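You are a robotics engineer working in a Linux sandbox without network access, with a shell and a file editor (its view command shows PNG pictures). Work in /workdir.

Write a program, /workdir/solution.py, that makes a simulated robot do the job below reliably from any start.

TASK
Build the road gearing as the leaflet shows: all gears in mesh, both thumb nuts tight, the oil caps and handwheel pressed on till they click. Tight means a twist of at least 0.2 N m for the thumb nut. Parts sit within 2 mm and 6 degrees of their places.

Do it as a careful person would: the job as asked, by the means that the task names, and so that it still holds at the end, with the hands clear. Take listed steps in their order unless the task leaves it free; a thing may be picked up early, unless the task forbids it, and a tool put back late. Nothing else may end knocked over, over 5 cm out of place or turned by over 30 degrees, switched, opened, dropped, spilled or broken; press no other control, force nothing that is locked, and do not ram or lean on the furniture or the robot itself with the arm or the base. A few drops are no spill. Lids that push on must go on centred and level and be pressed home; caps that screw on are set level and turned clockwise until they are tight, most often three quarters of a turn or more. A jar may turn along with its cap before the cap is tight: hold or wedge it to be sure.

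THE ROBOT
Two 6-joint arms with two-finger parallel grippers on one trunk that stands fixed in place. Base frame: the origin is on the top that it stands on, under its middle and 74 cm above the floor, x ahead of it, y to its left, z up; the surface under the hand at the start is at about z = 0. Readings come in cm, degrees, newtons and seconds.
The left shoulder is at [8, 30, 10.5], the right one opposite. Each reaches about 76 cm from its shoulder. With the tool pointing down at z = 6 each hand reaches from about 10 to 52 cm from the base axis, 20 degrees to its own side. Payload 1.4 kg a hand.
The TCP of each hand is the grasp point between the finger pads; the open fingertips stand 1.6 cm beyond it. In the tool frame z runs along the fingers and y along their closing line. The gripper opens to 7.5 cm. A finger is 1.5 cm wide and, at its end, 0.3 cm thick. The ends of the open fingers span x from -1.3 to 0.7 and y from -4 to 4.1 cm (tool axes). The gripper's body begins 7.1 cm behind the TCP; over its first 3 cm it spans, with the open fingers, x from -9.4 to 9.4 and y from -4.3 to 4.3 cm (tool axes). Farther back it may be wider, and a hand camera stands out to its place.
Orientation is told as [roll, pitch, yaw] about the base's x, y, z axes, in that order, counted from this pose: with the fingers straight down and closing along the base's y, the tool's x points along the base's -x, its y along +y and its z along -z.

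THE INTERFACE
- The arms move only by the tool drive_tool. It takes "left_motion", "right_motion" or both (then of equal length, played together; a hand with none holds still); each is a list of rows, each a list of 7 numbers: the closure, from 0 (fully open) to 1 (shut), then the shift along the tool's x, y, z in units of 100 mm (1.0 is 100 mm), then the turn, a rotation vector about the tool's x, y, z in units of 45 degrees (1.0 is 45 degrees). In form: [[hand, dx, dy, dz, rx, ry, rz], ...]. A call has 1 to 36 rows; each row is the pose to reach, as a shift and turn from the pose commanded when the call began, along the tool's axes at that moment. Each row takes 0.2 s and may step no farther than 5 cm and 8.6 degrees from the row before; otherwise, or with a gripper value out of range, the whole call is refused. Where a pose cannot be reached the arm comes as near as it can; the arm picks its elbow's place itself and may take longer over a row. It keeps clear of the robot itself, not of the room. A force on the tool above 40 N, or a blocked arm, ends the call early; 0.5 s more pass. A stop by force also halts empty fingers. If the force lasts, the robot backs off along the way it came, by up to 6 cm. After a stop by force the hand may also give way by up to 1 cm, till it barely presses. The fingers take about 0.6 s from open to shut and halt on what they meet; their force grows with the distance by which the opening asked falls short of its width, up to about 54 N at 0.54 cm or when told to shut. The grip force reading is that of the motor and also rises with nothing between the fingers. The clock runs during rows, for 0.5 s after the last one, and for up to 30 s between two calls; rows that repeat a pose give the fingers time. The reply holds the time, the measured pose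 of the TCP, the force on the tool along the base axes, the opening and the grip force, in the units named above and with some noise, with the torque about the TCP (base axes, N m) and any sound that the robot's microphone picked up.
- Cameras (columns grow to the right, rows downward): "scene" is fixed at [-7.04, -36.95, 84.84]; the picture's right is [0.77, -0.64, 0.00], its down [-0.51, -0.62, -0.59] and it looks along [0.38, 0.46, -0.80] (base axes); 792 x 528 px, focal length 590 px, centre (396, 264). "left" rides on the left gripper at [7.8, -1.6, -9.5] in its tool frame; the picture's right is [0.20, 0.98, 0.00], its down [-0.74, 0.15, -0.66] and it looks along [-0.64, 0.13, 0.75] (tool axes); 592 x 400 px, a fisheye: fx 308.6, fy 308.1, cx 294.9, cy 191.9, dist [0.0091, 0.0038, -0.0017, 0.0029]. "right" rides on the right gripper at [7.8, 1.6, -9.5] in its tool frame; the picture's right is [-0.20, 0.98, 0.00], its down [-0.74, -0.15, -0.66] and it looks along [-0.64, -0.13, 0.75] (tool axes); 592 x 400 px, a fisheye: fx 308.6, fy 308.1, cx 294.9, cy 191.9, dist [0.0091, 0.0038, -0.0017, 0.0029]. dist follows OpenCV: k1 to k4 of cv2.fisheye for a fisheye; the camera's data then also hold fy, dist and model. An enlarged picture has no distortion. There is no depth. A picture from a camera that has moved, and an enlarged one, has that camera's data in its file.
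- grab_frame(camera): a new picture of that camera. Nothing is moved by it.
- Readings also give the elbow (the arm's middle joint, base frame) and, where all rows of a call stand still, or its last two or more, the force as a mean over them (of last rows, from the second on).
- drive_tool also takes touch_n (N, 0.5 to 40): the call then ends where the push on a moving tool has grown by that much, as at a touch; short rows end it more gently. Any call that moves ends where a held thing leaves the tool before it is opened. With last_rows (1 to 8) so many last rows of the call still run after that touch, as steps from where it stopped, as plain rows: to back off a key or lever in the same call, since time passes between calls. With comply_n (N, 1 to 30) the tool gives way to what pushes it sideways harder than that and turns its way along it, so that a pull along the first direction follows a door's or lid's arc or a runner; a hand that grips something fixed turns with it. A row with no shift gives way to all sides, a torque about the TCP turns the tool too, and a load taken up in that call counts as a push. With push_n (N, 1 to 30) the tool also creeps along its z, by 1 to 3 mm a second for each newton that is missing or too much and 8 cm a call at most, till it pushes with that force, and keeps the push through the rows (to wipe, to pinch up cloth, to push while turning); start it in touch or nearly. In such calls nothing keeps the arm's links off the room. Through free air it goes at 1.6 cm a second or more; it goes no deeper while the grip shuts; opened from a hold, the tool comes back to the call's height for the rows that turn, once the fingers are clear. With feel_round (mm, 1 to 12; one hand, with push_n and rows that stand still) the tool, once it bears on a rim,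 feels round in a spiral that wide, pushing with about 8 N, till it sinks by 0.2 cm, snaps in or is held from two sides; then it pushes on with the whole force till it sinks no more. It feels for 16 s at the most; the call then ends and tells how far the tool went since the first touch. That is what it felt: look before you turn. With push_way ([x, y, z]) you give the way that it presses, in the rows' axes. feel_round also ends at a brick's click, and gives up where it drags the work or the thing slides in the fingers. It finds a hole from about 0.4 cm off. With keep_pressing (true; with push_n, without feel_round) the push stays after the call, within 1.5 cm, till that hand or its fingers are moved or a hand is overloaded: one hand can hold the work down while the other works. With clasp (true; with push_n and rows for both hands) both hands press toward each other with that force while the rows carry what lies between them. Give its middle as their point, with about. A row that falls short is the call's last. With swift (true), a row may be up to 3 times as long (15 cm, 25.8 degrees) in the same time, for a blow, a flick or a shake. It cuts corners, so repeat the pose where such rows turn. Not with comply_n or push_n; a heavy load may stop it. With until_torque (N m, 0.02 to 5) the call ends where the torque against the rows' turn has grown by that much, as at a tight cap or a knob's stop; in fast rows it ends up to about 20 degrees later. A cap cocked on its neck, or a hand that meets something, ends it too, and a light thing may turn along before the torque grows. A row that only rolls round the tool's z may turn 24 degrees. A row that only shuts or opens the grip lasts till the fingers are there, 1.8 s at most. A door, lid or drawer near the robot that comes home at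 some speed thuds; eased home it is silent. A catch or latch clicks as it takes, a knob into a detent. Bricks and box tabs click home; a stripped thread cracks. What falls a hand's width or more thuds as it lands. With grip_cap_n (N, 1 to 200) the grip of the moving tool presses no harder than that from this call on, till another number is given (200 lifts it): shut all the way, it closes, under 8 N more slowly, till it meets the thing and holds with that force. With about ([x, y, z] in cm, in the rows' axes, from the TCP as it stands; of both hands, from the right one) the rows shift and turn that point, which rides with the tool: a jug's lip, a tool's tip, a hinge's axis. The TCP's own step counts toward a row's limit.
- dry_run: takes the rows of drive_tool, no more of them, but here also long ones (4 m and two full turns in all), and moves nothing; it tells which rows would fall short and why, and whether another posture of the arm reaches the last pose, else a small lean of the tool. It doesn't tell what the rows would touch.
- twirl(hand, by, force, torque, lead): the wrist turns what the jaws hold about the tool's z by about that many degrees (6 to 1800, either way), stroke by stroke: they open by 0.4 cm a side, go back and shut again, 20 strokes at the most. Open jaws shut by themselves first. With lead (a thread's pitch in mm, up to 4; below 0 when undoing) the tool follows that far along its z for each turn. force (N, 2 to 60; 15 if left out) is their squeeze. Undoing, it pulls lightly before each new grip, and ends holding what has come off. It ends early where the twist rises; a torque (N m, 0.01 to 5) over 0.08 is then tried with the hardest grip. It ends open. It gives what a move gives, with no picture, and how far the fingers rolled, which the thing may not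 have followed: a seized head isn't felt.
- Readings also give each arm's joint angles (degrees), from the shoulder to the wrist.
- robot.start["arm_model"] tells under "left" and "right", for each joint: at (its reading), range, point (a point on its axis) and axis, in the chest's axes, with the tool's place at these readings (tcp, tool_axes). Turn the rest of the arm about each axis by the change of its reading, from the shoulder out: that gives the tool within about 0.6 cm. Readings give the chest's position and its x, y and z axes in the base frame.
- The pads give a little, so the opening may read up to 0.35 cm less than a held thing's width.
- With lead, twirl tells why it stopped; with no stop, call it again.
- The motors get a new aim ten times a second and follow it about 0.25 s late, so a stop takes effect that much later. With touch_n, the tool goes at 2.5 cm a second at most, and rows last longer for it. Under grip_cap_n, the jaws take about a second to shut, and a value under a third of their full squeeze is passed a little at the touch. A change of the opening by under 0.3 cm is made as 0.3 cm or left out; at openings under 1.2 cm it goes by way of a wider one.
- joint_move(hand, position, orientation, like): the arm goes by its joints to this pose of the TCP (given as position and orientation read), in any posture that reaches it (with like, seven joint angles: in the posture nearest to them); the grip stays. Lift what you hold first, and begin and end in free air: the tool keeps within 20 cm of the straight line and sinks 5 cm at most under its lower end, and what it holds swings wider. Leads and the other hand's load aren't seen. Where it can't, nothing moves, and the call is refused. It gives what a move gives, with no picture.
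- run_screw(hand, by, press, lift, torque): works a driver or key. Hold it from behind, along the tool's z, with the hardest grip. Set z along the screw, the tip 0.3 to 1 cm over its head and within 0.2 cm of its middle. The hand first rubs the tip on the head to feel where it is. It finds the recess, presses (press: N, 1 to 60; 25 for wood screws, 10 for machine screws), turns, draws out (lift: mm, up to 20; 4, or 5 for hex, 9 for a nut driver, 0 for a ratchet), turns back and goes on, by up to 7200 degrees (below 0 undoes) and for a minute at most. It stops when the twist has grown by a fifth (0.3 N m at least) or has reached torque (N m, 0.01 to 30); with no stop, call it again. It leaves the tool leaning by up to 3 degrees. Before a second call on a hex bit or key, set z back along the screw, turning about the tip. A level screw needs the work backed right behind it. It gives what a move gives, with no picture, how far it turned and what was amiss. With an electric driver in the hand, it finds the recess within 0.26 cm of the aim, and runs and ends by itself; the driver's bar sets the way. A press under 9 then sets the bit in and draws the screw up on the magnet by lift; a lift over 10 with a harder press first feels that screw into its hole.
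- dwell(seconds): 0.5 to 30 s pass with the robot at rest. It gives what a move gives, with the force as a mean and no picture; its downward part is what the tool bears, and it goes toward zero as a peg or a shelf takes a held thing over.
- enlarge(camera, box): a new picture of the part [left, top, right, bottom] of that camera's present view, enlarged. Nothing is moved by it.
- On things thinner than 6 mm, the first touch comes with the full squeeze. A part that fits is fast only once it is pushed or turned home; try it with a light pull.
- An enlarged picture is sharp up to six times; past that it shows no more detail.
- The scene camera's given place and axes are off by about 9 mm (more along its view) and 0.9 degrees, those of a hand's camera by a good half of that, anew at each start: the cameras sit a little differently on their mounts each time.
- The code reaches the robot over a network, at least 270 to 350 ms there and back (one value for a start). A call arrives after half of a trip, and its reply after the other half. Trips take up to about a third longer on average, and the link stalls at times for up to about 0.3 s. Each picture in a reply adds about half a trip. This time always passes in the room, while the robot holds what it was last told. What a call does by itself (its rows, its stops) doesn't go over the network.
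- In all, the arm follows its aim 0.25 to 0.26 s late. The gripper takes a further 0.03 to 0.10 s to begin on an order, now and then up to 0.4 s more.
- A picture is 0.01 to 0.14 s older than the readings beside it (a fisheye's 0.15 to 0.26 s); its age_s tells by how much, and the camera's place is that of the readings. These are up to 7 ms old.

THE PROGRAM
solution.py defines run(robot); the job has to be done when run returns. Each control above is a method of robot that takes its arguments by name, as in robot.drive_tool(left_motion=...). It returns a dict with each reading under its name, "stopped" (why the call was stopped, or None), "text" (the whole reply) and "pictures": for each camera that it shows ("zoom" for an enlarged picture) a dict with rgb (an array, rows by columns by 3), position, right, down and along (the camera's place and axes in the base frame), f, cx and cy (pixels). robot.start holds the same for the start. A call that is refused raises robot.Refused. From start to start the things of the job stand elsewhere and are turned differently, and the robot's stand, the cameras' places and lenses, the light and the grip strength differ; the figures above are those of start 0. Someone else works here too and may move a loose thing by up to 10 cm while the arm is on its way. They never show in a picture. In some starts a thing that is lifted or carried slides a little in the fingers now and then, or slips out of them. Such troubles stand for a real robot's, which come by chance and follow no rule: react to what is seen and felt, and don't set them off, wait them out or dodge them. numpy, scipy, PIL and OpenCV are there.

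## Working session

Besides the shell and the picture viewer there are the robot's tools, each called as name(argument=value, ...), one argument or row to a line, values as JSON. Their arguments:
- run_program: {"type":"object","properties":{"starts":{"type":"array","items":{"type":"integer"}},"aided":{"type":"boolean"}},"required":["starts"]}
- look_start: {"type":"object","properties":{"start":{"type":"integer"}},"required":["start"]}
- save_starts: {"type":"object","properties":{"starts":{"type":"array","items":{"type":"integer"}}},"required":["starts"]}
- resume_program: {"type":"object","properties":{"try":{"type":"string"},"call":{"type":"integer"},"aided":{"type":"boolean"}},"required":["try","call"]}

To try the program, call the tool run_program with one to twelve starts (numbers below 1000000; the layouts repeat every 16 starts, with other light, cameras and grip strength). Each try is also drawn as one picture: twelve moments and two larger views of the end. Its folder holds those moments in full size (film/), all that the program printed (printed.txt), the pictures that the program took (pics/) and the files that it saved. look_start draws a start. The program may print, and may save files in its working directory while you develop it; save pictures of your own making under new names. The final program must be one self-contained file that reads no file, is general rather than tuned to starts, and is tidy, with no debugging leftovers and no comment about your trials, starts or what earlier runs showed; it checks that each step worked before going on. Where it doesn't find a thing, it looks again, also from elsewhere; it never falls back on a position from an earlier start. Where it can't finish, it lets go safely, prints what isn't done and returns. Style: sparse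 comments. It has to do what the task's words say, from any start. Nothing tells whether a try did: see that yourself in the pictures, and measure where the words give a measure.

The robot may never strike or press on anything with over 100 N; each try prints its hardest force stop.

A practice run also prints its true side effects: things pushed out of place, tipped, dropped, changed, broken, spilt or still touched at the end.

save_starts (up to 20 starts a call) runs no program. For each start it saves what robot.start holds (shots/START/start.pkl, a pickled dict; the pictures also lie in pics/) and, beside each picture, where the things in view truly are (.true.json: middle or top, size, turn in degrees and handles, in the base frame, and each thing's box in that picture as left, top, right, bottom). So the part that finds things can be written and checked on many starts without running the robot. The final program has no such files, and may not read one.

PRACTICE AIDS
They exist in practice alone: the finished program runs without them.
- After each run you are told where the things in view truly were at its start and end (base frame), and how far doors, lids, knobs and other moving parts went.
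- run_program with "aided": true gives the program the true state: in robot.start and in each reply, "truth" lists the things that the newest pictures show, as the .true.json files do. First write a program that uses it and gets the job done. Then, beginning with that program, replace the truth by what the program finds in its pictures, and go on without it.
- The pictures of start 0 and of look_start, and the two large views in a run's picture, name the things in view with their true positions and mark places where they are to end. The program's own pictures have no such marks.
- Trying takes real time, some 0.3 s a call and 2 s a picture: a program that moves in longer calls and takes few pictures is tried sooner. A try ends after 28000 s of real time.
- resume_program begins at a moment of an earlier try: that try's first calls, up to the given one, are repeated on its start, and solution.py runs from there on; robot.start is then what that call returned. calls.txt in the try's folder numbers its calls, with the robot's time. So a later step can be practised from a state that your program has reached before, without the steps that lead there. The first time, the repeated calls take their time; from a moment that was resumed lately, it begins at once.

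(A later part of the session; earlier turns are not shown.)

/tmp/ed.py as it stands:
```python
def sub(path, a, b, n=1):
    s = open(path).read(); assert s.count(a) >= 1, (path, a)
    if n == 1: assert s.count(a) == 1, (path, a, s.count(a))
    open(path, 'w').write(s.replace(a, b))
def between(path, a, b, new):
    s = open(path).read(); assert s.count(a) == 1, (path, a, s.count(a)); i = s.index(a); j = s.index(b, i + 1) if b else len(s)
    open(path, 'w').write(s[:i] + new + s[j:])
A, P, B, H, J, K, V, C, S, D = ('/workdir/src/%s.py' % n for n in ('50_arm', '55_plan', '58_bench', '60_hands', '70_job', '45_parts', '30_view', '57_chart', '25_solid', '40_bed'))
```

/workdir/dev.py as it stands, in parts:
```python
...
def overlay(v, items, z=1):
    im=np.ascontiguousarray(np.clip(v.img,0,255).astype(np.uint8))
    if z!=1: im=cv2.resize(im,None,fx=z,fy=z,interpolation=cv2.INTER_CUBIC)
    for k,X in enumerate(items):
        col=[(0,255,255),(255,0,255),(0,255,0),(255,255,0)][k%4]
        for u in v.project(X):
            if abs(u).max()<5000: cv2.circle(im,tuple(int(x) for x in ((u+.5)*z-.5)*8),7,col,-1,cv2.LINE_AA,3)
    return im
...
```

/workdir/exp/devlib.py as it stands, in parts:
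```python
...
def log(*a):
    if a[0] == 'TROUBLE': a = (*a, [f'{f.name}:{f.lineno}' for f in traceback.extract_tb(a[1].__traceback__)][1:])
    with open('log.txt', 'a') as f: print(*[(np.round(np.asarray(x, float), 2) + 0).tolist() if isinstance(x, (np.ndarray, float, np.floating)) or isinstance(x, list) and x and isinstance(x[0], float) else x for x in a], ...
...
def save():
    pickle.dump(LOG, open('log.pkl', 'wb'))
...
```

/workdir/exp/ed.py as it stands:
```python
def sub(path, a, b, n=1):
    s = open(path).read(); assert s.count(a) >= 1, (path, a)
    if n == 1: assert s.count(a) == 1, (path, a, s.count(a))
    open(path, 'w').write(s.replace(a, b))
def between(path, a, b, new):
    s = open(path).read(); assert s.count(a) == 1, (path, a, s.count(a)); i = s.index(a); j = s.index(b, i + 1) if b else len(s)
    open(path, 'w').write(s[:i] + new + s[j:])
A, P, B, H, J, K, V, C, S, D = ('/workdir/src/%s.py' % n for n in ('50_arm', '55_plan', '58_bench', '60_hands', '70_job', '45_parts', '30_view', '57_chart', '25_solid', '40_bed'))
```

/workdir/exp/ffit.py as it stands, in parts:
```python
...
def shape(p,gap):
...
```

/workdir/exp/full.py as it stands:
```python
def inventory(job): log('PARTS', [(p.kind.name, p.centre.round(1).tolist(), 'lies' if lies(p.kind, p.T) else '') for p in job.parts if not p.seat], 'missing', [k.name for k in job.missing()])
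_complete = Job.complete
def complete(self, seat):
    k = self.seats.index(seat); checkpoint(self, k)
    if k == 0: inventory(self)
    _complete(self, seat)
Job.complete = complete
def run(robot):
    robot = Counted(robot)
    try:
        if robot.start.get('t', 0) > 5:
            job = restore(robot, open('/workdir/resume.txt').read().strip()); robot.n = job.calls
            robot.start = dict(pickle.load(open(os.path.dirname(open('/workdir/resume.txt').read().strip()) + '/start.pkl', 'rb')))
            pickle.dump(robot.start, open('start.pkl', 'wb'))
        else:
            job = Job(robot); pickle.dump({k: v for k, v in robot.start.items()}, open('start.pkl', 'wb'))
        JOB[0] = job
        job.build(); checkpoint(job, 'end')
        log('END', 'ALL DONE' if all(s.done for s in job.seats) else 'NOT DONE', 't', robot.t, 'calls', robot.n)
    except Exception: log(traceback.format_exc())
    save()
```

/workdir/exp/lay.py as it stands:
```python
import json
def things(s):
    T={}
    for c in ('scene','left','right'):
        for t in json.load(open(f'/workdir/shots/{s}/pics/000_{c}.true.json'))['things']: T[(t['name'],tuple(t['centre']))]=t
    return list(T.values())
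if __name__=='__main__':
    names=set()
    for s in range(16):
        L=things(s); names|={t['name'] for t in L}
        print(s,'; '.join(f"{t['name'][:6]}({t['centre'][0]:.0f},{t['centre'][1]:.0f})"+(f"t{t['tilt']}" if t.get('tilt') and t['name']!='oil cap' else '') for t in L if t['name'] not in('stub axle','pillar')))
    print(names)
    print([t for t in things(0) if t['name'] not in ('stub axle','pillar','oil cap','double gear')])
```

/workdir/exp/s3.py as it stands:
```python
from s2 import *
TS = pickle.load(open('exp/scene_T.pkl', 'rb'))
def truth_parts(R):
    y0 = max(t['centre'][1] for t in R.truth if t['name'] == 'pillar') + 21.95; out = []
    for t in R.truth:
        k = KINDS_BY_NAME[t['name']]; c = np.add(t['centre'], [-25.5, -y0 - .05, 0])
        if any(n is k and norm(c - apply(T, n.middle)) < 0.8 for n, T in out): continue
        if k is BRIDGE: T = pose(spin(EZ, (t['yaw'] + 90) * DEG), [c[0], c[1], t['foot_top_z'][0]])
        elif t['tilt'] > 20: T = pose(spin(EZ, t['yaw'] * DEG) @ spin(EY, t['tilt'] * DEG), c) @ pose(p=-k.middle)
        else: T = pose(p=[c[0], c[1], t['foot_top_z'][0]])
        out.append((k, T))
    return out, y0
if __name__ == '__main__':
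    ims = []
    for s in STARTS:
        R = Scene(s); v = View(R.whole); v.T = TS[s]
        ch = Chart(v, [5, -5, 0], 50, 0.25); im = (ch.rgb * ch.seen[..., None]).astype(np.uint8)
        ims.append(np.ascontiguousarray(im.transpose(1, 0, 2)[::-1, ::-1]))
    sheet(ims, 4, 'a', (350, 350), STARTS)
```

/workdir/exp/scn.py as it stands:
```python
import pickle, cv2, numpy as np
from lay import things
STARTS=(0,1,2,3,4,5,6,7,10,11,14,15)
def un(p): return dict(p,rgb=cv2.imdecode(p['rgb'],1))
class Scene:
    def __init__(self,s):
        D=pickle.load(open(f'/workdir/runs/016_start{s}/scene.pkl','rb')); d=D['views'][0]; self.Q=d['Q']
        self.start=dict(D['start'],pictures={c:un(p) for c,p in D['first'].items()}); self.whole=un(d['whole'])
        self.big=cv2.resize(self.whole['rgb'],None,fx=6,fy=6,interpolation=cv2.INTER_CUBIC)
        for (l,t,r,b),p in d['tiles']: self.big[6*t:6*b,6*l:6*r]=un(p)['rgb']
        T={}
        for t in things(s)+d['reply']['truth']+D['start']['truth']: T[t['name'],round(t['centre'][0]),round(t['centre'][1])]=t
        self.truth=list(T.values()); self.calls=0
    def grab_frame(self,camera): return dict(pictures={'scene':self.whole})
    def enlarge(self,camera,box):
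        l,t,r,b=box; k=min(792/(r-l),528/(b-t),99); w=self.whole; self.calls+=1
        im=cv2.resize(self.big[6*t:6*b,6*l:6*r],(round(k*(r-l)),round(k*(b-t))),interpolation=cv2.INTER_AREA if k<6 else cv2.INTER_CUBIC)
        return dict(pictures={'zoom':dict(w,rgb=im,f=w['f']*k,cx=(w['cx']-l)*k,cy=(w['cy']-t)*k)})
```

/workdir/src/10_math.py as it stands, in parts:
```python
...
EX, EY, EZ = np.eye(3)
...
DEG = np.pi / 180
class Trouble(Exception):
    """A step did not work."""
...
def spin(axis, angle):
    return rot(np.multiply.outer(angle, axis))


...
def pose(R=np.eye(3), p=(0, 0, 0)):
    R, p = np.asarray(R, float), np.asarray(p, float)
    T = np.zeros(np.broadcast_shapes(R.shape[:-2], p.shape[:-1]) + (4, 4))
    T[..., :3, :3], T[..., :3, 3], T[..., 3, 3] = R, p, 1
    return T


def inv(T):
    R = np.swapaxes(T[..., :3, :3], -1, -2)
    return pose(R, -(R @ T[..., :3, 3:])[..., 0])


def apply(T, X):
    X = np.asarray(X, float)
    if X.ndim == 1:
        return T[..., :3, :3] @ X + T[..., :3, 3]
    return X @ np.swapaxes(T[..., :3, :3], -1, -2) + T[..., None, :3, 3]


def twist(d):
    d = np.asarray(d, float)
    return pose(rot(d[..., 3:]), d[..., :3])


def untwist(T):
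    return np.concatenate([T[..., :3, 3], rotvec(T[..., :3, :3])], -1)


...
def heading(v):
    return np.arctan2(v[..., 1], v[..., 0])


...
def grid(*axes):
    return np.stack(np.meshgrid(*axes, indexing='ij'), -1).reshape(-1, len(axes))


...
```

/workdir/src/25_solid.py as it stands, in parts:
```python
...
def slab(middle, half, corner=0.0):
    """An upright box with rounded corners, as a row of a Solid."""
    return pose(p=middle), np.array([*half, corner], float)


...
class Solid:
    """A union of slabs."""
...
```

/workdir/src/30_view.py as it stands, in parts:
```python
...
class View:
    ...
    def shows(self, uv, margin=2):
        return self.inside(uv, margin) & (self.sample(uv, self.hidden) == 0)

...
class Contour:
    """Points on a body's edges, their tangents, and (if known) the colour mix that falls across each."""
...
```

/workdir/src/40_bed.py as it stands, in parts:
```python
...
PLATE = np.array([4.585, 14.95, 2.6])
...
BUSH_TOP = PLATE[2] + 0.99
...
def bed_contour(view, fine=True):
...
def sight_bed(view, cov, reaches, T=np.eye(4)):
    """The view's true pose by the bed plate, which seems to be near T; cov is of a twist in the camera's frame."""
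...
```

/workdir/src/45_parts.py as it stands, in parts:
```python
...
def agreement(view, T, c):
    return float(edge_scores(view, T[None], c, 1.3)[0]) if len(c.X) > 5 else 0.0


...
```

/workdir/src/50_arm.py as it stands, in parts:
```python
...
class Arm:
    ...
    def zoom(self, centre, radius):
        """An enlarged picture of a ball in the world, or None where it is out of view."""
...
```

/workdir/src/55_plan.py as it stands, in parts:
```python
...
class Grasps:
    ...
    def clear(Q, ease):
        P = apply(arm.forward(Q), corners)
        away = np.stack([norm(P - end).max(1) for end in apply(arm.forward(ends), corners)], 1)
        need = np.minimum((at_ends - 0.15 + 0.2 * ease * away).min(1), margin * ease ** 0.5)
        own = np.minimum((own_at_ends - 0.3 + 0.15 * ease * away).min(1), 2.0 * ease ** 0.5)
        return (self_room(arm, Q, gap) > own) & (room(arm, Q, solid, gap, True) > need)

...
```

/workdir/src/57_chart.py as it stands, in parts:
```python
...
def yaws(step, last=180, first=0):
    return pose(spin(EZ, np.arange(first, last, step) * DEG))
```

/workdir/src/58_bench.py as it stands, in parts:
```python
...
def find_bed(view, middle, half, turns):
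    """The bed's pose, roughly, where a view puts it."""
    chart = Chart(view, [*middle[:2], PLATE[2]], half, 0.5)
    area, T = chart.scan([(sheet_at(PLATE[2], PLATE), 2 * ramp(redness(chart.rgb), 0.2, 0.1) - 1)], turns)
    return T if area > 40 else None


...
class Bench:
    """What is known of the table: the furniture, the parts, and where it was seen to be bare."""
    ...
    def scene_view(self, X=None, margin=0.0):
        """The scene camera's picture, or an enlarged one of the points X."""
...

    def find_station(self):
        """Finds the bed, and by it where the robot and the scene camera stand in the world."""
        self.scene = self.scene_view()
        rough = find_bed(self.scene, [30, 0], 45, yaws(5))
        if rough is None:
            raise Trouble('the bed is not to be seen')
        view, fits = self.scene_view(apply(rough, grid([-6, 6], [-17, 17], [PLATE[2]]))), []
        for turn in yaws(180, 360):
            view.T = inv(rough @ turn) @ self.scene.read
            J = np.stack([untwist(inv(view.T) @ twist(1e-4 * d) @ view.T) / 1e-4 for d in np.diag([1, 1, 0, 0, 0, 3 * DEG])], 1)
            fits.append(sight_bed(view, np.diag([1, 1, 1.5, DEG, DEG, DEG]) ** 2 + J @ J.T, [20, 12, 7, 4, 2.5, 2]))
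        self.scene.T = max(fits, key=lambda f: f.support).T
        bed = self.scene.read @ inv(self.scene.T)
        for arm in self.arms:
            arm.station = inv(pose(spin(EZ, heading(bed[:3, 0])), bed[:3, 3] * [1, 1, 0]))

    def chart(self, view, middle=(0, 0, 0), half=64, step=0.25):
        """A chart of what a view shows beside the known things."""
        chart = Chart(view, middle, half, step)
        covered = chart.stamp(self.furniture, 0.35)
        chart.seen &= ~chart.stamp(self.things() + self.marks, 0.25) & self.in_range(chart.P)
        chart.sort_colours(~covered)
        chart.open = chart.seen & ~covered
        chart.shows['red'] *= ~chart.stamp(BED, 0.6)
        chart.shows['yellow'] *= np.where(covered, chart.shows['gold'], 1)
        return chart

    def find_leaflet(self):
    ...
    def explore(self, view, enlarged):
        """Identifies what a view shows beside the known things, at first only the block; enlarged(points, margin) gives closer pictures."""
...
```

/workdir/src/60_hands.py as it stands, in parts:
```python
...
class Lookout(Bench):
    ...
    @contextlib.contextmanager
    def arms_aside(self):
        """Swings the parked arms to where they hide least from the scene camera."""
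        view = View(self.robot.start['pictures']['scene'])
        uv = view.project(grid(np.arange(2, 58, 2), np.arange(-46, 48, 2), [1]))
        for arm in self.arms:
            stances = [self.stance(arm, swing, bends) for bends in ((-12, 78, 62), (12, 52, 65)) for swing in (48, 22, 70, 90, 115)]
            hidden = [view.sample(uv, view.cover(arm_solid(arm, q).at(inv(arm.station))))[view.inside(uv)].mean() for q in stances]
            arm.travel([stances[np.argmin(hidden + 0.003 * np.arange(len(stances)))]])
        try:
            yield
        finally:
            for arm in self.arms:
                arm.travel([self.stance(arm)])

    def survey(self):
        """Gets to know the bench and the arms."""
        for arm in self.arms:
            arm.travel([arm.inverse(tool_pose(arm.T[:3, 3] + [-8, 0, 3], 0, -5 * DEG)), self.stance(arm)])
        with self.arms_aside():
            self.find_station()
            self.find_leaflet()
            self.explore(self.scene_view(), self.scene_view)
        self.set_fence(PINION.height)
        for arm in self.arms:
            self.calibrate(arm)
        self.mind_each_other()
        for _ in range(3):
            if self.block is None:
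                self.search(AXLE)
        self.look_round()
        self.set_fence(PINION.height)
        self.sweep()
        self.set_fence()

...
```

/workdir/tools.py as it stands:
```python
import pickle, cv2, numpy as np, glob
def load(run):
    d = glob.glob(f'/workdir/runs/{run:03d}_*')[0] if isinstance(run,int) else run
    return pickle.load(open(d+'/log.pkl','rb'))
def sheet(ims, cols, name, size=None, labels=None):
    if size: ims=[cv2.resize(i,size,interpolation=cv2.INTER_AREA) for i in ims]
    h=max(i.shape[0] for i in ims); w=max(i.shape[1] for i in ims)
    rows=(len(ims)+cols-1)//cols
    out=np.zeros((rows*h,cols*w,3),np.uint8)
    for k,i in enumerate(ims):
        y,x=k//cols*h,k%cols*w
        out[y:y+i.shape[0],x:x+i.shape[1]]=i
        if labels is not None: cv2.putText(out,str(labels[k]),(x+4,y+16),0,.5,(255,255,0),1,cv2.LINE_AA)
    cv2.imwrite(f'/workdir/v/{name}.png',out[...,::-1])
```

```bash
cd /workdir && for s in 0 6 10; do tail -22 runs/020_start$s/log.txt | cut -c1-200; ls runs/020_start$s; tail -5 runs/020_start$s/printed.txt; done
```

```text
block 122.16 [7.53, -25.42] 0.14 0.73 shown 0.93
   #0 block
Traceback (most recent call last):
  File "solution.py", line 2515, in run
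    job.build(); checkpoint(job, 'end')
    ~~~~~~~~~^^
  File "solution.py", line 2426, in build
    self.survey()
    ~~~~~~~~~~~^^
  File "solution.py", line 1597, in survey
    self.set_fence(PINION.height)
    ~~~~~~~~~~~~~~^^^^^^^^^^^^^^^
  File "solution.py", line 1619, in set_fence
    self.fence = Solid(walls + [slab([40, 0, 0], [40, 60, height])] * (height > 0)).at(station)
                               ~~~~~~~~~~~~~~~~~~~~~~~~~~~~~~~~~~~~~^~~~~~~~~~~~~~
TypeError: can't multiply sequence by non-int of type 'numpy.bool'

calls.txt
film
film.png
log.pkl
log.txt
pics
printed.txt
solution.py
start.pkl
block 115.24 [7.54, -25.4] 0.14 0.74 shown 1.0
   #0 block
Traceback (most recent call last):
  File "solution.py", line 2515, in run
    job.build(); checkpoint(job, 'end')
    ~~~~~~~~~^^
  File "solution.py", line 2426, in build
    self.survey()
    ~~~~~~~~~~~^^
  File "solution.py", line 1597, in survey
    self.set_fence(PINION.height)
    ~~~~~~~~~~~~~~^^^^^^^^^^^^^^^
  File "solution.py", line 1619, in set_fence
    self.fence = Solid(walls + [slab([40, 0, 0], [40, 60, height])] * (height > 0)).at(station)
                               ~~~~~~~~~~~~~~~~~~~~~~~~~~~~~~~~~~~~~^~~~~~~~~~~~~~
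TypeError: can't multiply sequence by non-int of type 'numpy.bool'

calls.txt
film
film.png
log.pkl
log.txt
pics
printed.txt
solution.py
start.pkl
block 118.05 [-7.52, 24.53] 179.77 0.72 shown 1.0
   #0 block
Traceback (most recent call last):
  File "solution.py", line 2515, in run
    job.build(); checkpoint(job, 'end')
    ~~~~~~~~~^^
  File "solution.py", line 2426, in build
    self.survey()
    ~~~~~~~~~~~^^
  File "solution.py", line 1597, in survey
    self.set_fence(PINION.height)
    ~~~~~~~~~~~~~~^^^^^^^^^^^^^^^
  File "solution.py", line 1619, in set_fence
    self.fence = Solid(walls + [slab([40, 0, 0], [40, 60, height])] * (height > 0)).at(station)
                               ~~~~~~~~~~~~~~~~~~~~~~~~~~~~~~~~~~~~~^~~~~~~~~~~~~~
TypeError: can't multiply sequence by non-int of type 'numpy.bool'

calls.txt
film
film.png
log.pkl
log.txt
pics
printed.txt
solution.py
start.pkl
```

```bash
cd /workdir && ls runs/020_start10/pics; cat runs/020_start10/calls.txt | cut -c1-150; cat exp/tools.py 2>/dev/null | head -30 || cat tools.py | head -30; ls . exp | tr '\n' ' '
```

```text
000_left.json
000_left.png
000_right.json
000_right.png
000_scene.json
000_scene.png
006_scene.json
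006_scene.png
007_zoom.json
007_zoom.png
008_scene.json
008_scene.png
009_scene.json
009_scene.png
010_zoom.json
010_zoom.png
1 3.9 s drive_tool
2 7.9 s drive_tool
3 9.1 s drive_tool
4 11.5 s drive_tool
5 11.8 s grab_frame
6 12.4 s enlarge
7 12.9 s grab_frame
8 13.6 s grab_frame
9 14.3 s enlarge
10 15.9 s drive_tool
11 18.4 s drive_tool
.: NOTES.md __pycache__ bak dev.py dev0.py exp lg mk pics py runs shots show solution.py src start0 tools.py v  exp: a1.py a10.py a11.py a12.py a13.py a14.py a15.py a2.py a3.py a4.py a5.py a6.py a7.py a8.py a9.py b1.py b2.py b3.py b4.py b5.py ba.py ba2.py ba3.py c1.py c2.py c3.py c4.py devlib.py e1.py e2.py e3.py e4.py e5.py e6.py ed.py f1.py ffit.py full.py g0.py g1.py g2.py g3.py g4.py g5.py g6.py g7.py g8.py g9.py k1.py kfit.py kfit2.py lay.py m1.py m2.py m3.py mock.py np1.py np2.py np3.py nr1.py prof.py q1.py s1.py s2.py s3.py s4.py s5.py s6.py s7.py s8.py scene_T.pkl scn.py t0.py t1.py t3.py t5.py z1.py 
```

```bash
cd /workdir && ./py - <<'EOF'
import cv2, numpy as np
a=cv2.imread('runs/020_start10/pics/006_scene.png'); b=cv2.imread('runs/020_start10/pics/007_zoom.png'); print(a.shape,b.shape)
b=cv2.resize(b,(int(b.shape[1]*528/b.shape[0]),528))
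cv2.imwrite('v/a.png',np.hstack([a,b]))
EOF
```

```text
(528, 792, 3) (528, 792, 3)
```

View /workdir/v/a.png

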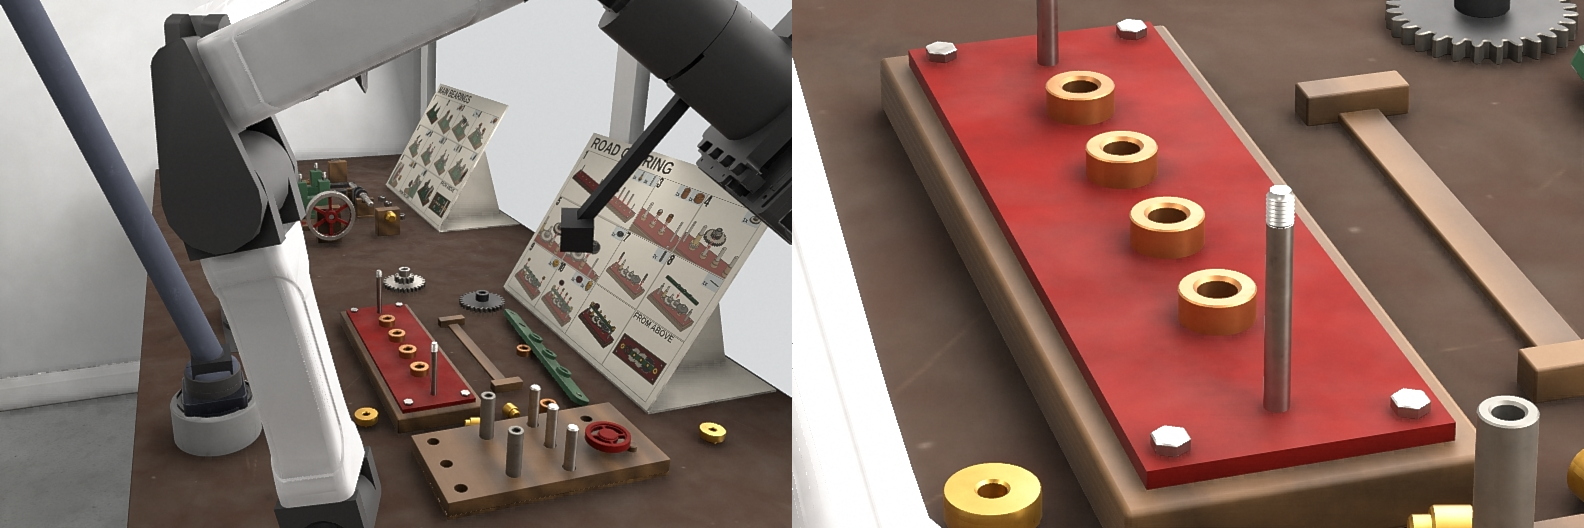

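```bash
cd /workdir && cat dev.py; cat > exp/st1.py <<'EOF'
from dev import *
import dev, json, sys, pickle
from tools import sheet
def pic(path):
    d = json.load(open(path + '.json')); d['rgb'] = cv2.imread(path + '.png')[..., ::-1].copy(); return d
class R:
    def __init__(s, run): s.run = run; s.start = pickle.load(open(f'runs/{run}/start.pkl', 'rb')); import glob; s.zoom = sorted(glob.glob(f'runs/{run}/pics/*zoom.png'))[0][:-4]; s.scene = sorted(glob.glob(f'runs/{run}/pics/*scene.png'))[1][:-4]
    def grab_frame(s, camera): return dict(pictures=dict(scene=pic(s.scene)))
    def enlarge(s, camera, box): return dict(pictures=dict(zoom=pic(s.zoom)))
print(open('runs/020_start10/pics/007_zoom.json').read()[:600])
EOF
./py exp/st1.py
```

```text
import glob as _g, pickle, time
for _f in sorted(_g.glob('/workdir/src/[0-9]*.py')): exec(compile(open(_f).read(),_f,'exec'))
from tools import *
np.set_printoptions(precision=2, suppress=True, linewidth=170)
def read_pose(r,h):
    a=np.radians(r[h+'_orientation']); return pose(spin(EZ,a[2])@spin(EY,a[1])@spin(EX,a[0])@DOWN,r[h+'_position'])
def overlay(v, items, z=1):
    im=np.ascontiguousarray(np.clip(v.img,0,255).astype(np.uint8))
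    if z!=1: im=cv2.resize(im,None,fx=z,fy=z,interpolation=cv2.INTER_CUBIC)
    for k,X in enumerate(items):
        col=[(0,255,255),(255,0,255),(0,255,0),(255,255,0)][k%4]
        for u in v.project(X):
            if abs(u).max()<5000: cv2.circle(im,tuple(int(x) for x in ((u+.5)*z-.5)*8),7,col,-1,cv2.LINE_AA,3)
    return im
def view_of(d):
    v=View.__new__(View); v.img=(d['rgb'] if d['rgb'].ndim==3 else cv2.imdecode(d['rgb'],1)).astype(np.float32); v.h,v.w=v.img.shape[:2]; v.f,v.c,v.k,v.T,v.read,v.q=d['f'],d['c'],d['k'],d['T'],d['read'],d['q']
    v.hidden=np.zeros((v.h,v.w),np.uint8); v.tensors={}; v.d=d; v.arm=None
    return v

KINDS_BY_NAME = {k.name: k for k in (AXLE, PINION, SHORT, TALL, DOUBLE, FINAL, PILLAR, NUT, CAP, WHEEL, BRIDGE)}
def log(*a): print(*[np.round(x, 2).tolist() if isinstance(x, (np.ndarray, float, np.floating)) else x for x in a])
def note(*a): pass
def show(run, ids, name='a', cols=4, size=440):
    L=load(run); ims=[]
    for i in ids:
        d=L[i]; v=view_of(d); items=[]
        if d.get('fit') is not None: items=[apply(d['fit'],outline_of(KINDS_BY_NAME[d['kind']],v)(d['fit']).X)]
        im=overlay(v,items); ims.append(cv2.resize(im,(size,int(size*v.h/v.w)),interpolation=cv2.INTER_AREA))
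    sheet(ims,cols,name,None,[f"{i} {L[i]['tag']} {L[i].get('score') or 0:.2f}" for i in ids])
{"position": [0.03, -74.61, 47.3], "right": [0.9568, -0.2908, 0.0], "down": [-0.0998, -0.3282, -0.9393], "along": [0.2732, 0.8987, -0.343], "f": 3063.8, "cx": 326.3, "cy": -143.6, "age_s": 0.062}
```

```bash
cd /workdir && cat > exp/st1.py <<'EOF'
from dev import *
import dev, json, sys, pickle
from scn import Scene, STARTS
def pic(path):
    d = json.load(open(path + '.json')); d['rgb'] = cv2.imread(path + '.png')[..., ::-1].copy(); return d
class R:
    def __init__(s, run): s.run = run; s.start = pickle.load(open(f'runs/{run}/start.pkl', 'rb')); import glob; s.zoom = sorted(glob.glob(f'runs/{run}/pics/*zoom.png'))[0][:-4]; s.scene = sorted(glob.glob(f'runs/{run}/pics/*scene.png'))[1][:-4]
    def grab_frame(s, camera): return dict(pictures=dict(scene=pic(s.scene)))
    def enlarge(s, camera, box): return dict(pictures=dict(zoom=pic(s.zoom)))
ims = []; _sb = dev.sight_bed; seen = []
def sb(view, *a, **k):
    f = _sb(view, *a, **k); T = view.T; view.T = f.T; c = bed_contour(view)(np.eye(4)); bed = view.read @ inv(f.T)
    bush = np.abs(c.X[:, 2] - BUSH_TOP) < .01
    seen.append(f'[yaw {heading(bed[:3,0])/DEG:.0f} at {bed[:3,3].round(1)} sup {f.support:.2f} n {f.count} bush {agreement(view, np.eye(4), Contour(c.X[bush], c.D[bush])):.2f}]'); ims.append(overlay(view, [c.X])); view.T = T
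    return f
dev.sight_bed = sb
for r in sys.argv[1:]:
    rob = Scene(int(r)) if r.isdigit() else R(r); b = Bench(rob); seen.clear(); b.find_station(); print(r, 'CHOSEN', round(heading(b.arms[0].station[:3, 0]) / DEG), *seen)
sheet(ims[:4], 2, 'a', (792, 528))
EOF
./py exp/st1.py 020_start10 10 020_start0 020_start6 020_start7 0 1 2 3 4 5 6 7 11 14 15
```

```text
020_start10 CHOSEN 1 [yaw -1 at [26.7  9.4 -0. ] sup 0.39 n 9 bush 0.00] [yaw 179 at [26.7  9.4 -0. ] sup 0.39 n 9 bush 0.00]
10 CHOSEN 1 [yaw -1 at [26.9  9.2 -0.1] sup 0.26 n 7 bush 0.00] [yaw 179 at [26.9  9.2 -0.1] sup 0.26 n 7 bush 0.00]
020_start0 CHOSEN 0 [yaw 0 at [24.3  8.9  0.9] sup 0.97 n 365 bush 0.80] [yaw -180 at [24.2  8.8  0.9] sup 0.70 n 262 bush 0.11]
020_start6 CHOSEN 0 [yaw -0 at [26.1  0.6  0.4] sup 0.97 n 324 bush 0.80] [yaw 180 at [26.1  0.6  0.4] sup 0.66 n 221 bush -0.11]
020_start7 CHOSEN 1 [yaw -1 at [25.2  8.4  0.9] sup 0.96 n 361 bush 0.79] [yaw 179 at [25.1  8.3  0.9] sup 0.68 n 256 bush 0.06]
0 CHOSEN 0 [yaw 0 at [24.3  8.9  0.8] sup 0.97 n 365 bush 0.79] [yaw -180 at [24.3  8.9  0.9] sup 0.70 n 264 bush 0.11]
1 CHOSEN 1 [yaw -1 at [26.5  9.   1. ] sup 0.99 n 373 bush 0.79] [yaw 179 at [26.5  9.   1. ] sup 0.72 n 271 bush -0.07]
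2 CHOSEN 0 [yaw 0 at [25.2  9.5  1.3] sup 0.97 n 366 bush 0.80] [yaw -180 at [25.2  9.5  1.3] sup 0.70 n 262 bush -0.12]
3 CHOSEN 0 [yaw 0 at [26.1 12.2  1.9] sup 0.99 n 347 bush 0.80] [yaw -180 at [26.1 12.2  1.9] sup 0.70 n 244 bush -0.06]
4 CHOSEN 0 [yaw -0 at [25.3 -1.3  1.3] sup 0.97 n 364 bush 0.80] [yaw 180 at [25.3 -1.2  1.4] sup 0.70 n 264 bush -0.08]
5 CHOSEN 0 [yaw -0 at [25.7  2.1  2.8] sup 0.95 n 264 bush 0.79] [yaw 180 at [25.7  2.3  2.7] sup 0.59 n 159 bush 0.12]
6 CHOSEN 0 [yaw -0 at [26.1  0.6  0.4] sup 0.98 n 325 bush 0.80] [yaw 180 at [26.1  0.6  0.4] sup 0.67 n 224 bush -0.10]
7 CHOSEN 1 [yaw -1 at [25.2  8.4  0.8] sup 0.97 n 365 bush 0.80] [yaw 179 at [25.2  8.4  0.9] sup 0.70 n 264 bush 0.06]
11 CHOSEN 0 [yaw 0 at [25.  -0.6 -0.2] sup 0.97 n 330 bush 0.80] [yaw -180 at [24.9 -0.6 -0.1] sup 0.68 n 229 bush -0.09]
14 CHOSEN -1 [yaw 1 at [26.5 -0.9 -0.7] sup 0.97 n 298 bush 0.80] [yaw -179 at [26.5 -0.9 -0.7] sup 0.64 n 196 bush -0.10]
15 CHOSEN 1 [yaw -1 at [24.9 -0.3 -1.1] sup 0.97 n 272 bush 0.79] [yaw 179 at [24.9 -0.2 -1. ] sup 0.60 n 172 bush -0.06]
```

View /workdir/v/a.png

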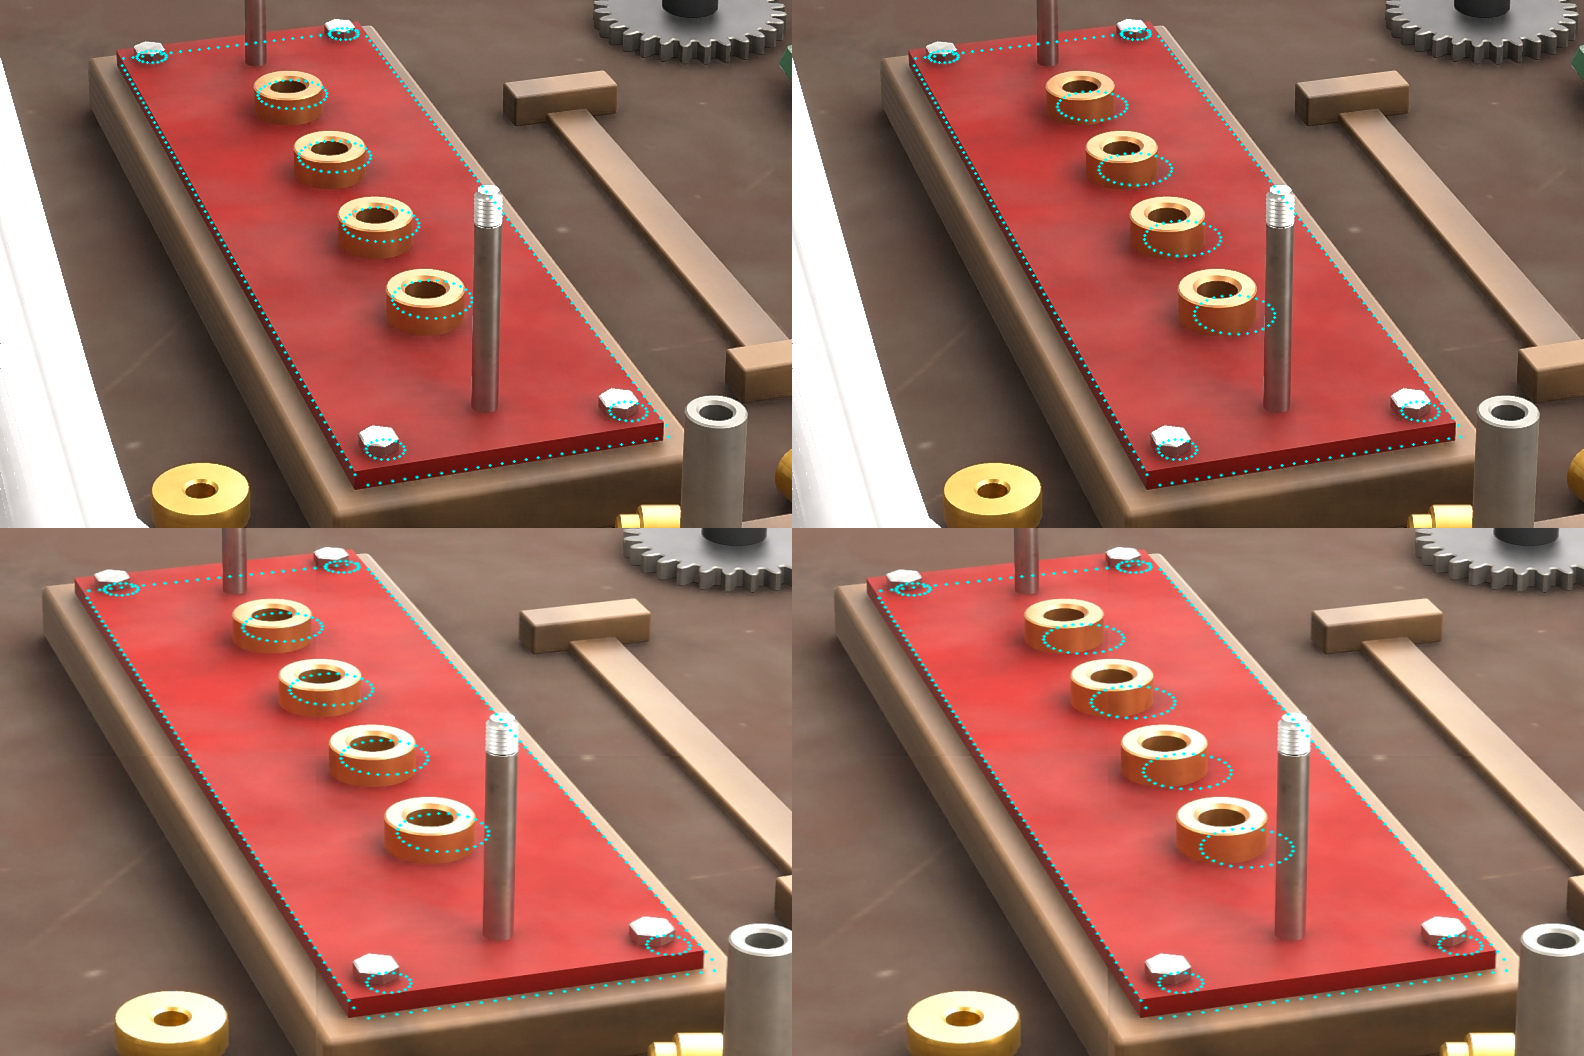

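save_starts(
  starts=[100,101,102,103,104,105,106,107,108,109,110,111,112,113,114,115,116,117,122,138],
)

```text
shots/100: start.pkl, pics/000_scene.true.json, pics/000_right.true.json, pics/000_left.true.json
shots/101: start.pkl, pics/000_scene.true.json, pics/000_right.true.json, pics/000_left.true.json
shots/102: start.pkl, pics/000_scene.true.json, pics/000_right.true.json, pics/000_left.true.json
shots/103: start.pkl, pics/000_scene.true.json, pics/000_right.true.json, pics/000_left.true.json
shots/104: start.pkl, pics/000_scene.true.json, pics/000_right.true.json, pics/000_left.true.json
shots/105: start.pkl, pics/000_scene.true.json, pics/000_right.true.json, pics/000_left.true.json
shots/106: start.pkl, pics/000_scene.true.json, pics/000_right.true.json, pics/000_left.true.json
shots/107: start.pkl, pics/000_scene.true.json, pics/000_right.true.json, pics/000_left.true.json
shots/108: start.pkl, pics/000_scene.true.json, pics/000_right.true.json, pics/000_left.true.json
shots/109: start.pkl, pics/000_scene.true.json, pics/000_right.true.json, pics/000_left.true.json
shots/110: start.pkl, pics/000_scene.true.json, pics/000_right.true.json, pics/000_left.true.json
shots/111: start.pkl, pics/000_scene.true.json, pics/000_right.true.json, pics/000_left.true.json
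shots/112: start.pkl, pics/000_scene.true.json, pics/000_right.true.json, pics/000_left.true.json
shots/113: start.pkl, pics/000_scene.true.json, pics/000_right.true.json, pics/000_left.true.json
shots/114: start.pkl, pics/000_scene.true.json, pics/000_right.true.json, pics/000_left.true.json
shots/115: start.pkl, pics/000_scene.true.json, pics/000_right.true.json, pics/000_left.true.json
shots/116: start.pkl, pics/000_scene.true.json, pics/000_right.true.json, pics/000_left.true.json
shots/117: start.pkl, pics/000_scene.true.json, pics/000_right.true.json, pics/000_left.true.json
shots/122: start.pkl, pics/000_scene.true.json, pics/000_right.true.json, pics/000_left.true.json
shots/138: start.pkl, pics/000_scene.true.json, pics/000_right.true.json, pics/000_left.true.json
```

```bash
cd /workdir && ./py - <<'EOF'
from dev import *
ims=[];lab=[]
for s in [*range(16),*range(100,118),122,138]:
    st=pickle.load(open(f'shots/{s}/start.pkl','rb')); p=st['pictures']['scene']
    print(s,s%16,np.round(p['position']).tolist(),np.round(p['along'],2).tolist(),round(p['f']), np.round(st['arm_model']['left']['point'][0],1).tolist(), end=' | ' if s%2==0 else '\n')
    if s>=100: ims.append(cv2.resize(np.asarray(p['rgb']),(396,264))); lab.append(str(s))
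sheet(ims,4,'a',None,lab)
EOF
```

```text
0 0 [-7.0, -37.0, 85.0] [0.38, 0.46, -0.8] 590 [6.0, 30.0, -4.1] | 1 1 [-3.0, -7.0, 108.0] [0.32, 0.08, -0.94] 725 [6.0, 30.0, -4.1]
2 2 [-14.0, 10.0, 105.0] [0.34, 0.0, -0.94] 656 [6.0, 30.0, -4.1] | 3 3 [-14.0, -8.0, 105.0] [0.42, 0.15, -0.89] 725 [6.0, 30.0, -4.1]
4 4 [-7.0, 43.0, 94.0] [0.3, -0.46, -0.84] 668 [6.0, 30.0, -4.1] | 5 5 [-24.0, -85.0, 101.0] [0.42, 0.6, -0.68] 725 [6.0, 30.0, -4.1]
6 6 [-11.0, 49.0, 96.0] [0.32, -0.47, -0.82] 657 [6.0, 30.0, -4.1] | 7 7 [-13.0, -44.0, 78.0] [0.4, 0.54, -0.74] 667 [6.0, 30.0, -4.1]
8 8 [4.0, -12.0, 106.0] [0.25, 0.21, -0.95] 725 [6.0, 30.0, -4.1] | 9 9 [5.0, 18.0, 105.0] [0.23, -0.16, -0.96] 682 [6.0, 30.0, -4.1]
10 10 [0.0, -75.0, 47.0] [0.27, 0.9, -0.34] 725 [6.0, 30.0, -4.1] | 11 11 [-8.0, 48.0, 89.0] [0.29, -0.53, -0.8] 666 [6.0, 30.0, -4.1]
12 12 [3.0, -9.0, 99.0] [0.3, 0.17, -0.94] 696 [6.0, 30.0, -4.1] | 13 13 [-21.0, -42.0, 76.0] [0.54, 0.48, -0.69] 662 [6.0, 30.0, -4.1]
14 14 [-14.0, 63.0, 109.0] [0.33, -0.51, -0.8] 725 [6.0, 30.0, -4.1] | 15 15 [0.0, 50.0, 87.0] [0.29, -0.54, -0.79] 670 [6.0, 30.0, -4.1]
100 4 [-41.0, 65.0, 106.0] [0.5, -0.49, -0.71] 725 [6.0, 30.0, -4.1] | 101 5 [-19.0, 67.0, 116.0] [0.36, -0.49, -0.79] 725 [6.0, 30.0, -4.1]
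102 6 [-6.0, 53.0, 96.0] [0.23, -0.52, -0.82] 638 [6.0, 30.0, -4.1] | 103 7 [-20.0, -42.0, 75.0] [0.49, 0.51, -0.71] 663 [6.0, 30.0, -4.1]
104 8 [-6.0, -4.0, 104.0] [0.36, 0.13, -0.92] 725 [6.0, 30.0, -4.1] | 105 9 [-8.0, 8.0, 103.0] [0.38, -0.06, -0.92] 725 [6.0, 30.0, -4.1]
106 10 [-10.0, -104.0, 64.0] [0.3, 0.88, -0.38] 725 [6.0, 30.0, -4.1] | 107 11 [4.0, 9.0, 107.0] [0.18, -0.12, -0.98] 679 [6.0, 30.0, -4.1]
108 12 [4.0, 5.0, 101.0] [0.29, -0.02, -0.96] 598 [6.0, 30.0, -4.1] | 109 13 [-5.0, -38.0, 89.0] [0.31, 0.46, -0.83] 631 [6.0, 30.0, -4.1]
110 14 [-11.0, 58.0, 114.0] [0.3, -0.47, -0.83] 725 [6.0, 30.0, -4.1] | 111 15 [7.0, 52.0, 88.0] [0.24, -0.54, -0.81] 641 [6.0, 30.0, -4.1]
112 0 [10.0, -5.0, 103.0] [0.22, 0.06, -0.97] 693 [6.0, 30.0, -4.1] | 113 1 [-15.0, -3.0, 105.0] [0.35, 0.04, -0.94] 622 [6.0, 30.0, -4.1]
114 2 [-10.0, -4.0, 106.0] [0.38, 0.11, -0.92] 725 [6.0, 30.0, -4.1] | 115 3 [3.0, -10.0, 109.0] [0.22, 0.14, -0.97] 651 [6.0, 30.0, -4.1]
116 4 [-12.0, 48.0, 89.0] [0.35, -0.51, -0.79] 672 [6.0, 30.0, -4.1] | 117 5 [-10.0, 46.0, 88.0] [0.4, -0.46, -0.79] 725 [6.0, 30.0, -4.1]
122 10 [-22.0, -42.0, 78.0] [0.49, 0.52, -0.69] 663 [6.0, 30.0, -4.1] | 138 10 [-7.0, -34.0, 93.0] [0.38, 0.41, -0.83] 640 [6.0, 30.0, -4.1] | 
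```

View /workdir/v/a.png

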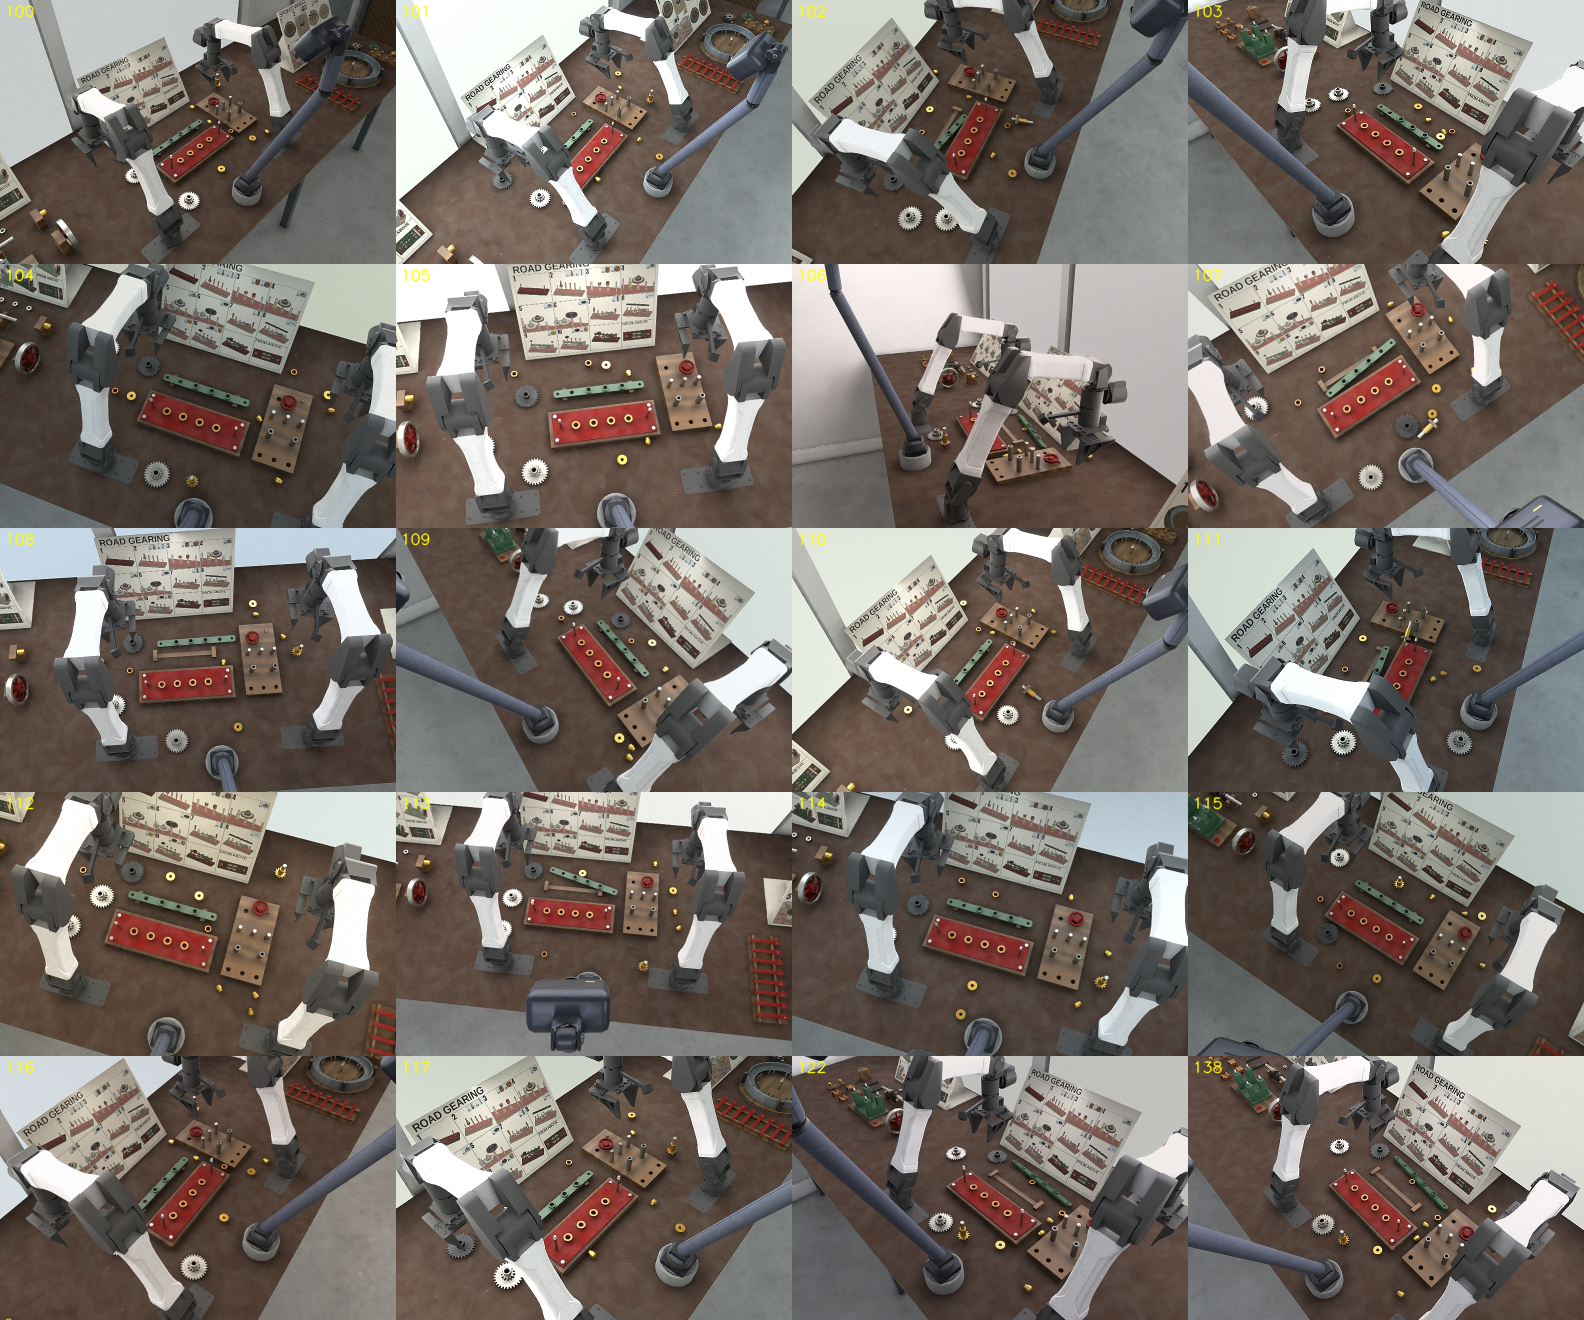

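```bash
cd /workdir && ./py - <<'EOF'
from ed import *
sub(H, "Solid(walls + [slab([40, 0, 0], [40, 60, height])] * (height > 0))", "Solid(walls + ([slab([40, 0, 0], [40, 60, height])] if height else []))")
between(B, "    def find_station(self):", "    def chart(self", '''    def find_station(self):
        """Finds the bed, and by it where the robot and the scene camera stand in the world. False if too little of it shows."""
        self.scene = self.scene_view()
        self.scene.T = self.scene.read
        rough = find_bed(self.scene, [30, 0], 45, yaws(5))
        if rough is None:
            return False
        view, fits = self.scene_view(apply(rough, grid([-6, 6], [-17, 17], [PLATE[2]]))), []
        view.hidden[:] = 0
        for turn in yaws(180, 360):
            view.T = inv(rough @ turn) @ self.scene.read
            J = np.stack([untwist(inv(view.T) @ twist(1e-4 * d) @ view.T) / 1e-4 for d in np.diag([1, 1, 0, 0, 0, 3 * DEG])], 1)
            fits.append(sight_bed(view, np.diag([1, 1, 1.5, DEG, DEG, DEG]) ** 2 + J @ J.T, [20, 12, 7, 4, 2.5, 2]))
        worse, fit = sorted(fits, key=lambda f: f.count)
        log('station', fit.count, fit.support, worse.count)
        if fit.support < 0.6 or fit.count < worse.count + 35:
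            return False
        self.scene.T = fit.T
        bed = self.scene.read @ inv(self.scene.T)
        for arm in self.arms:
            arm.station = inv(pose(spin(EZ, heading(bed[:3, 0])), bed[:3, 3] * [1, 1, 0]))
        return True

''')
sub(B, "        self.scene = self.scene_view()\n        self.scene.T = self.scene.read\n", "        self.scene = self.scene_view()\n        self.scene.T, self.scene.hidden[:] = self.scene.read, 0\n")
sub(H, '''    def arms_aside(self):
        """Swings the parked arms to where they hide least from the scene camera."""''', '''    def arms_aside(self, rank=0):
        """Swings the parked arms to where they hide least from the scene camera, or to a stance of that rank."""''')
sub(H, "stances[np.argmin(hidden + 0.003 * np.arange(len(stances)))]", "stances[np.argsort(hidden + 0.003 * np.arange(len(stances)))[rank]]")
sub(H, '''        with self.arms_aside():
            self.find_station()
            self.find_leaflet()
            self.explore(self.scene_view(), self.scene_view)
''', '''        for rank in (0, 2, 4, 6, 8, 1, 3):
            with self.arms_aside(rank):
                if self.find_station():
                    self.find_leaflet()
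                    self.explore(self.scene_view(), self.scene_view)
                    break
        else:
            raise Trouble('the bed is not to be seen')
''')
sub('exp/full.py', "    save()", "    save(); signal.setitimer(signal.ITIMER_REAL, 0)")
EOF
sed -i 's/b.find_station(); print(r,/ok = b.find_station(); print(r, ok,/' exp/st1.py; ./py exp/st1.py 020_start10 10 020_start0 5 15 | cut -c1-200; ./py exp/s7.py 10 | cut -c1-600
```

```text
station 197 0.52 185
020_start10 False CHOSEN 0 [yaw -0 at [26.8  9.8 -0. ] sup 0.49 n 185 bush 0.40] [yaw 180 at [26.8  9.7 -0. ] sup 0.52 n 197 bush -0.08]
station 226 0.6 191
10 True CHOSEN 0 [yaw -0 at [26.8 10.  -0. ] sup 0.60 n 226 bush 0.69] [yaw 180 at [26.8  9.7  0. ] sup 0.51 n 191 bush -0.10]
station 365 0.97 262
020_start0 True CHOSEN 0 [yaw 0 at [24.3  8.9  0.9] sup 0.97 n 365 bush 0.80] [yaw -180 at [24.2  8.8  0.9] sup 0.70 n 262 bush 0.11]
station 361 0.96 225
5 True CHOSEN 0 [yaw -0 at [25.7  2.2  2.7] sup 0.96 n 361 bush 0.80] [yaw 180 at [25.5  1.8  3.1] sup 0.60 n 225 bush 0.02]
station 367 0.98 266
15 True CHOSEN 1 [yaw -1 at [24.9 -0.3 -1.2] sup 0.98 n 367 bush 0.80] [yaw 179 at [24.9 -0.3 -1.1] sup 0.71 n 266 bush -0.11]
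== start 10
station 226 0.6 191
block 136.33999633789062 [7.5, -25.04] 0.15 0.75 shown 1.0
rest 34.70000076293945 [11.06, 0.57] 0.0
  err [0.46 0.69] ['bearing bridge off [-0.23  0.34  0.55] z-axis [ 0.44 -0.04  0.9 ]', 'handwheel off [ 0.    0.52 -0.03] z-axis [-0.  0.  1.]'] not found [('pinion shaft', array([-14.,  -4.,   4.])), ('tall spacer', array([ 13., -18.,   1.])), ('double gear', array([-15.,   6.,   2.])), ('oil cap', array([-12., -27.,   1.]))] missing ['pinion shaft', 'tall spacer', 'double gear', 'oil cap'] zooms 16 s 6
```

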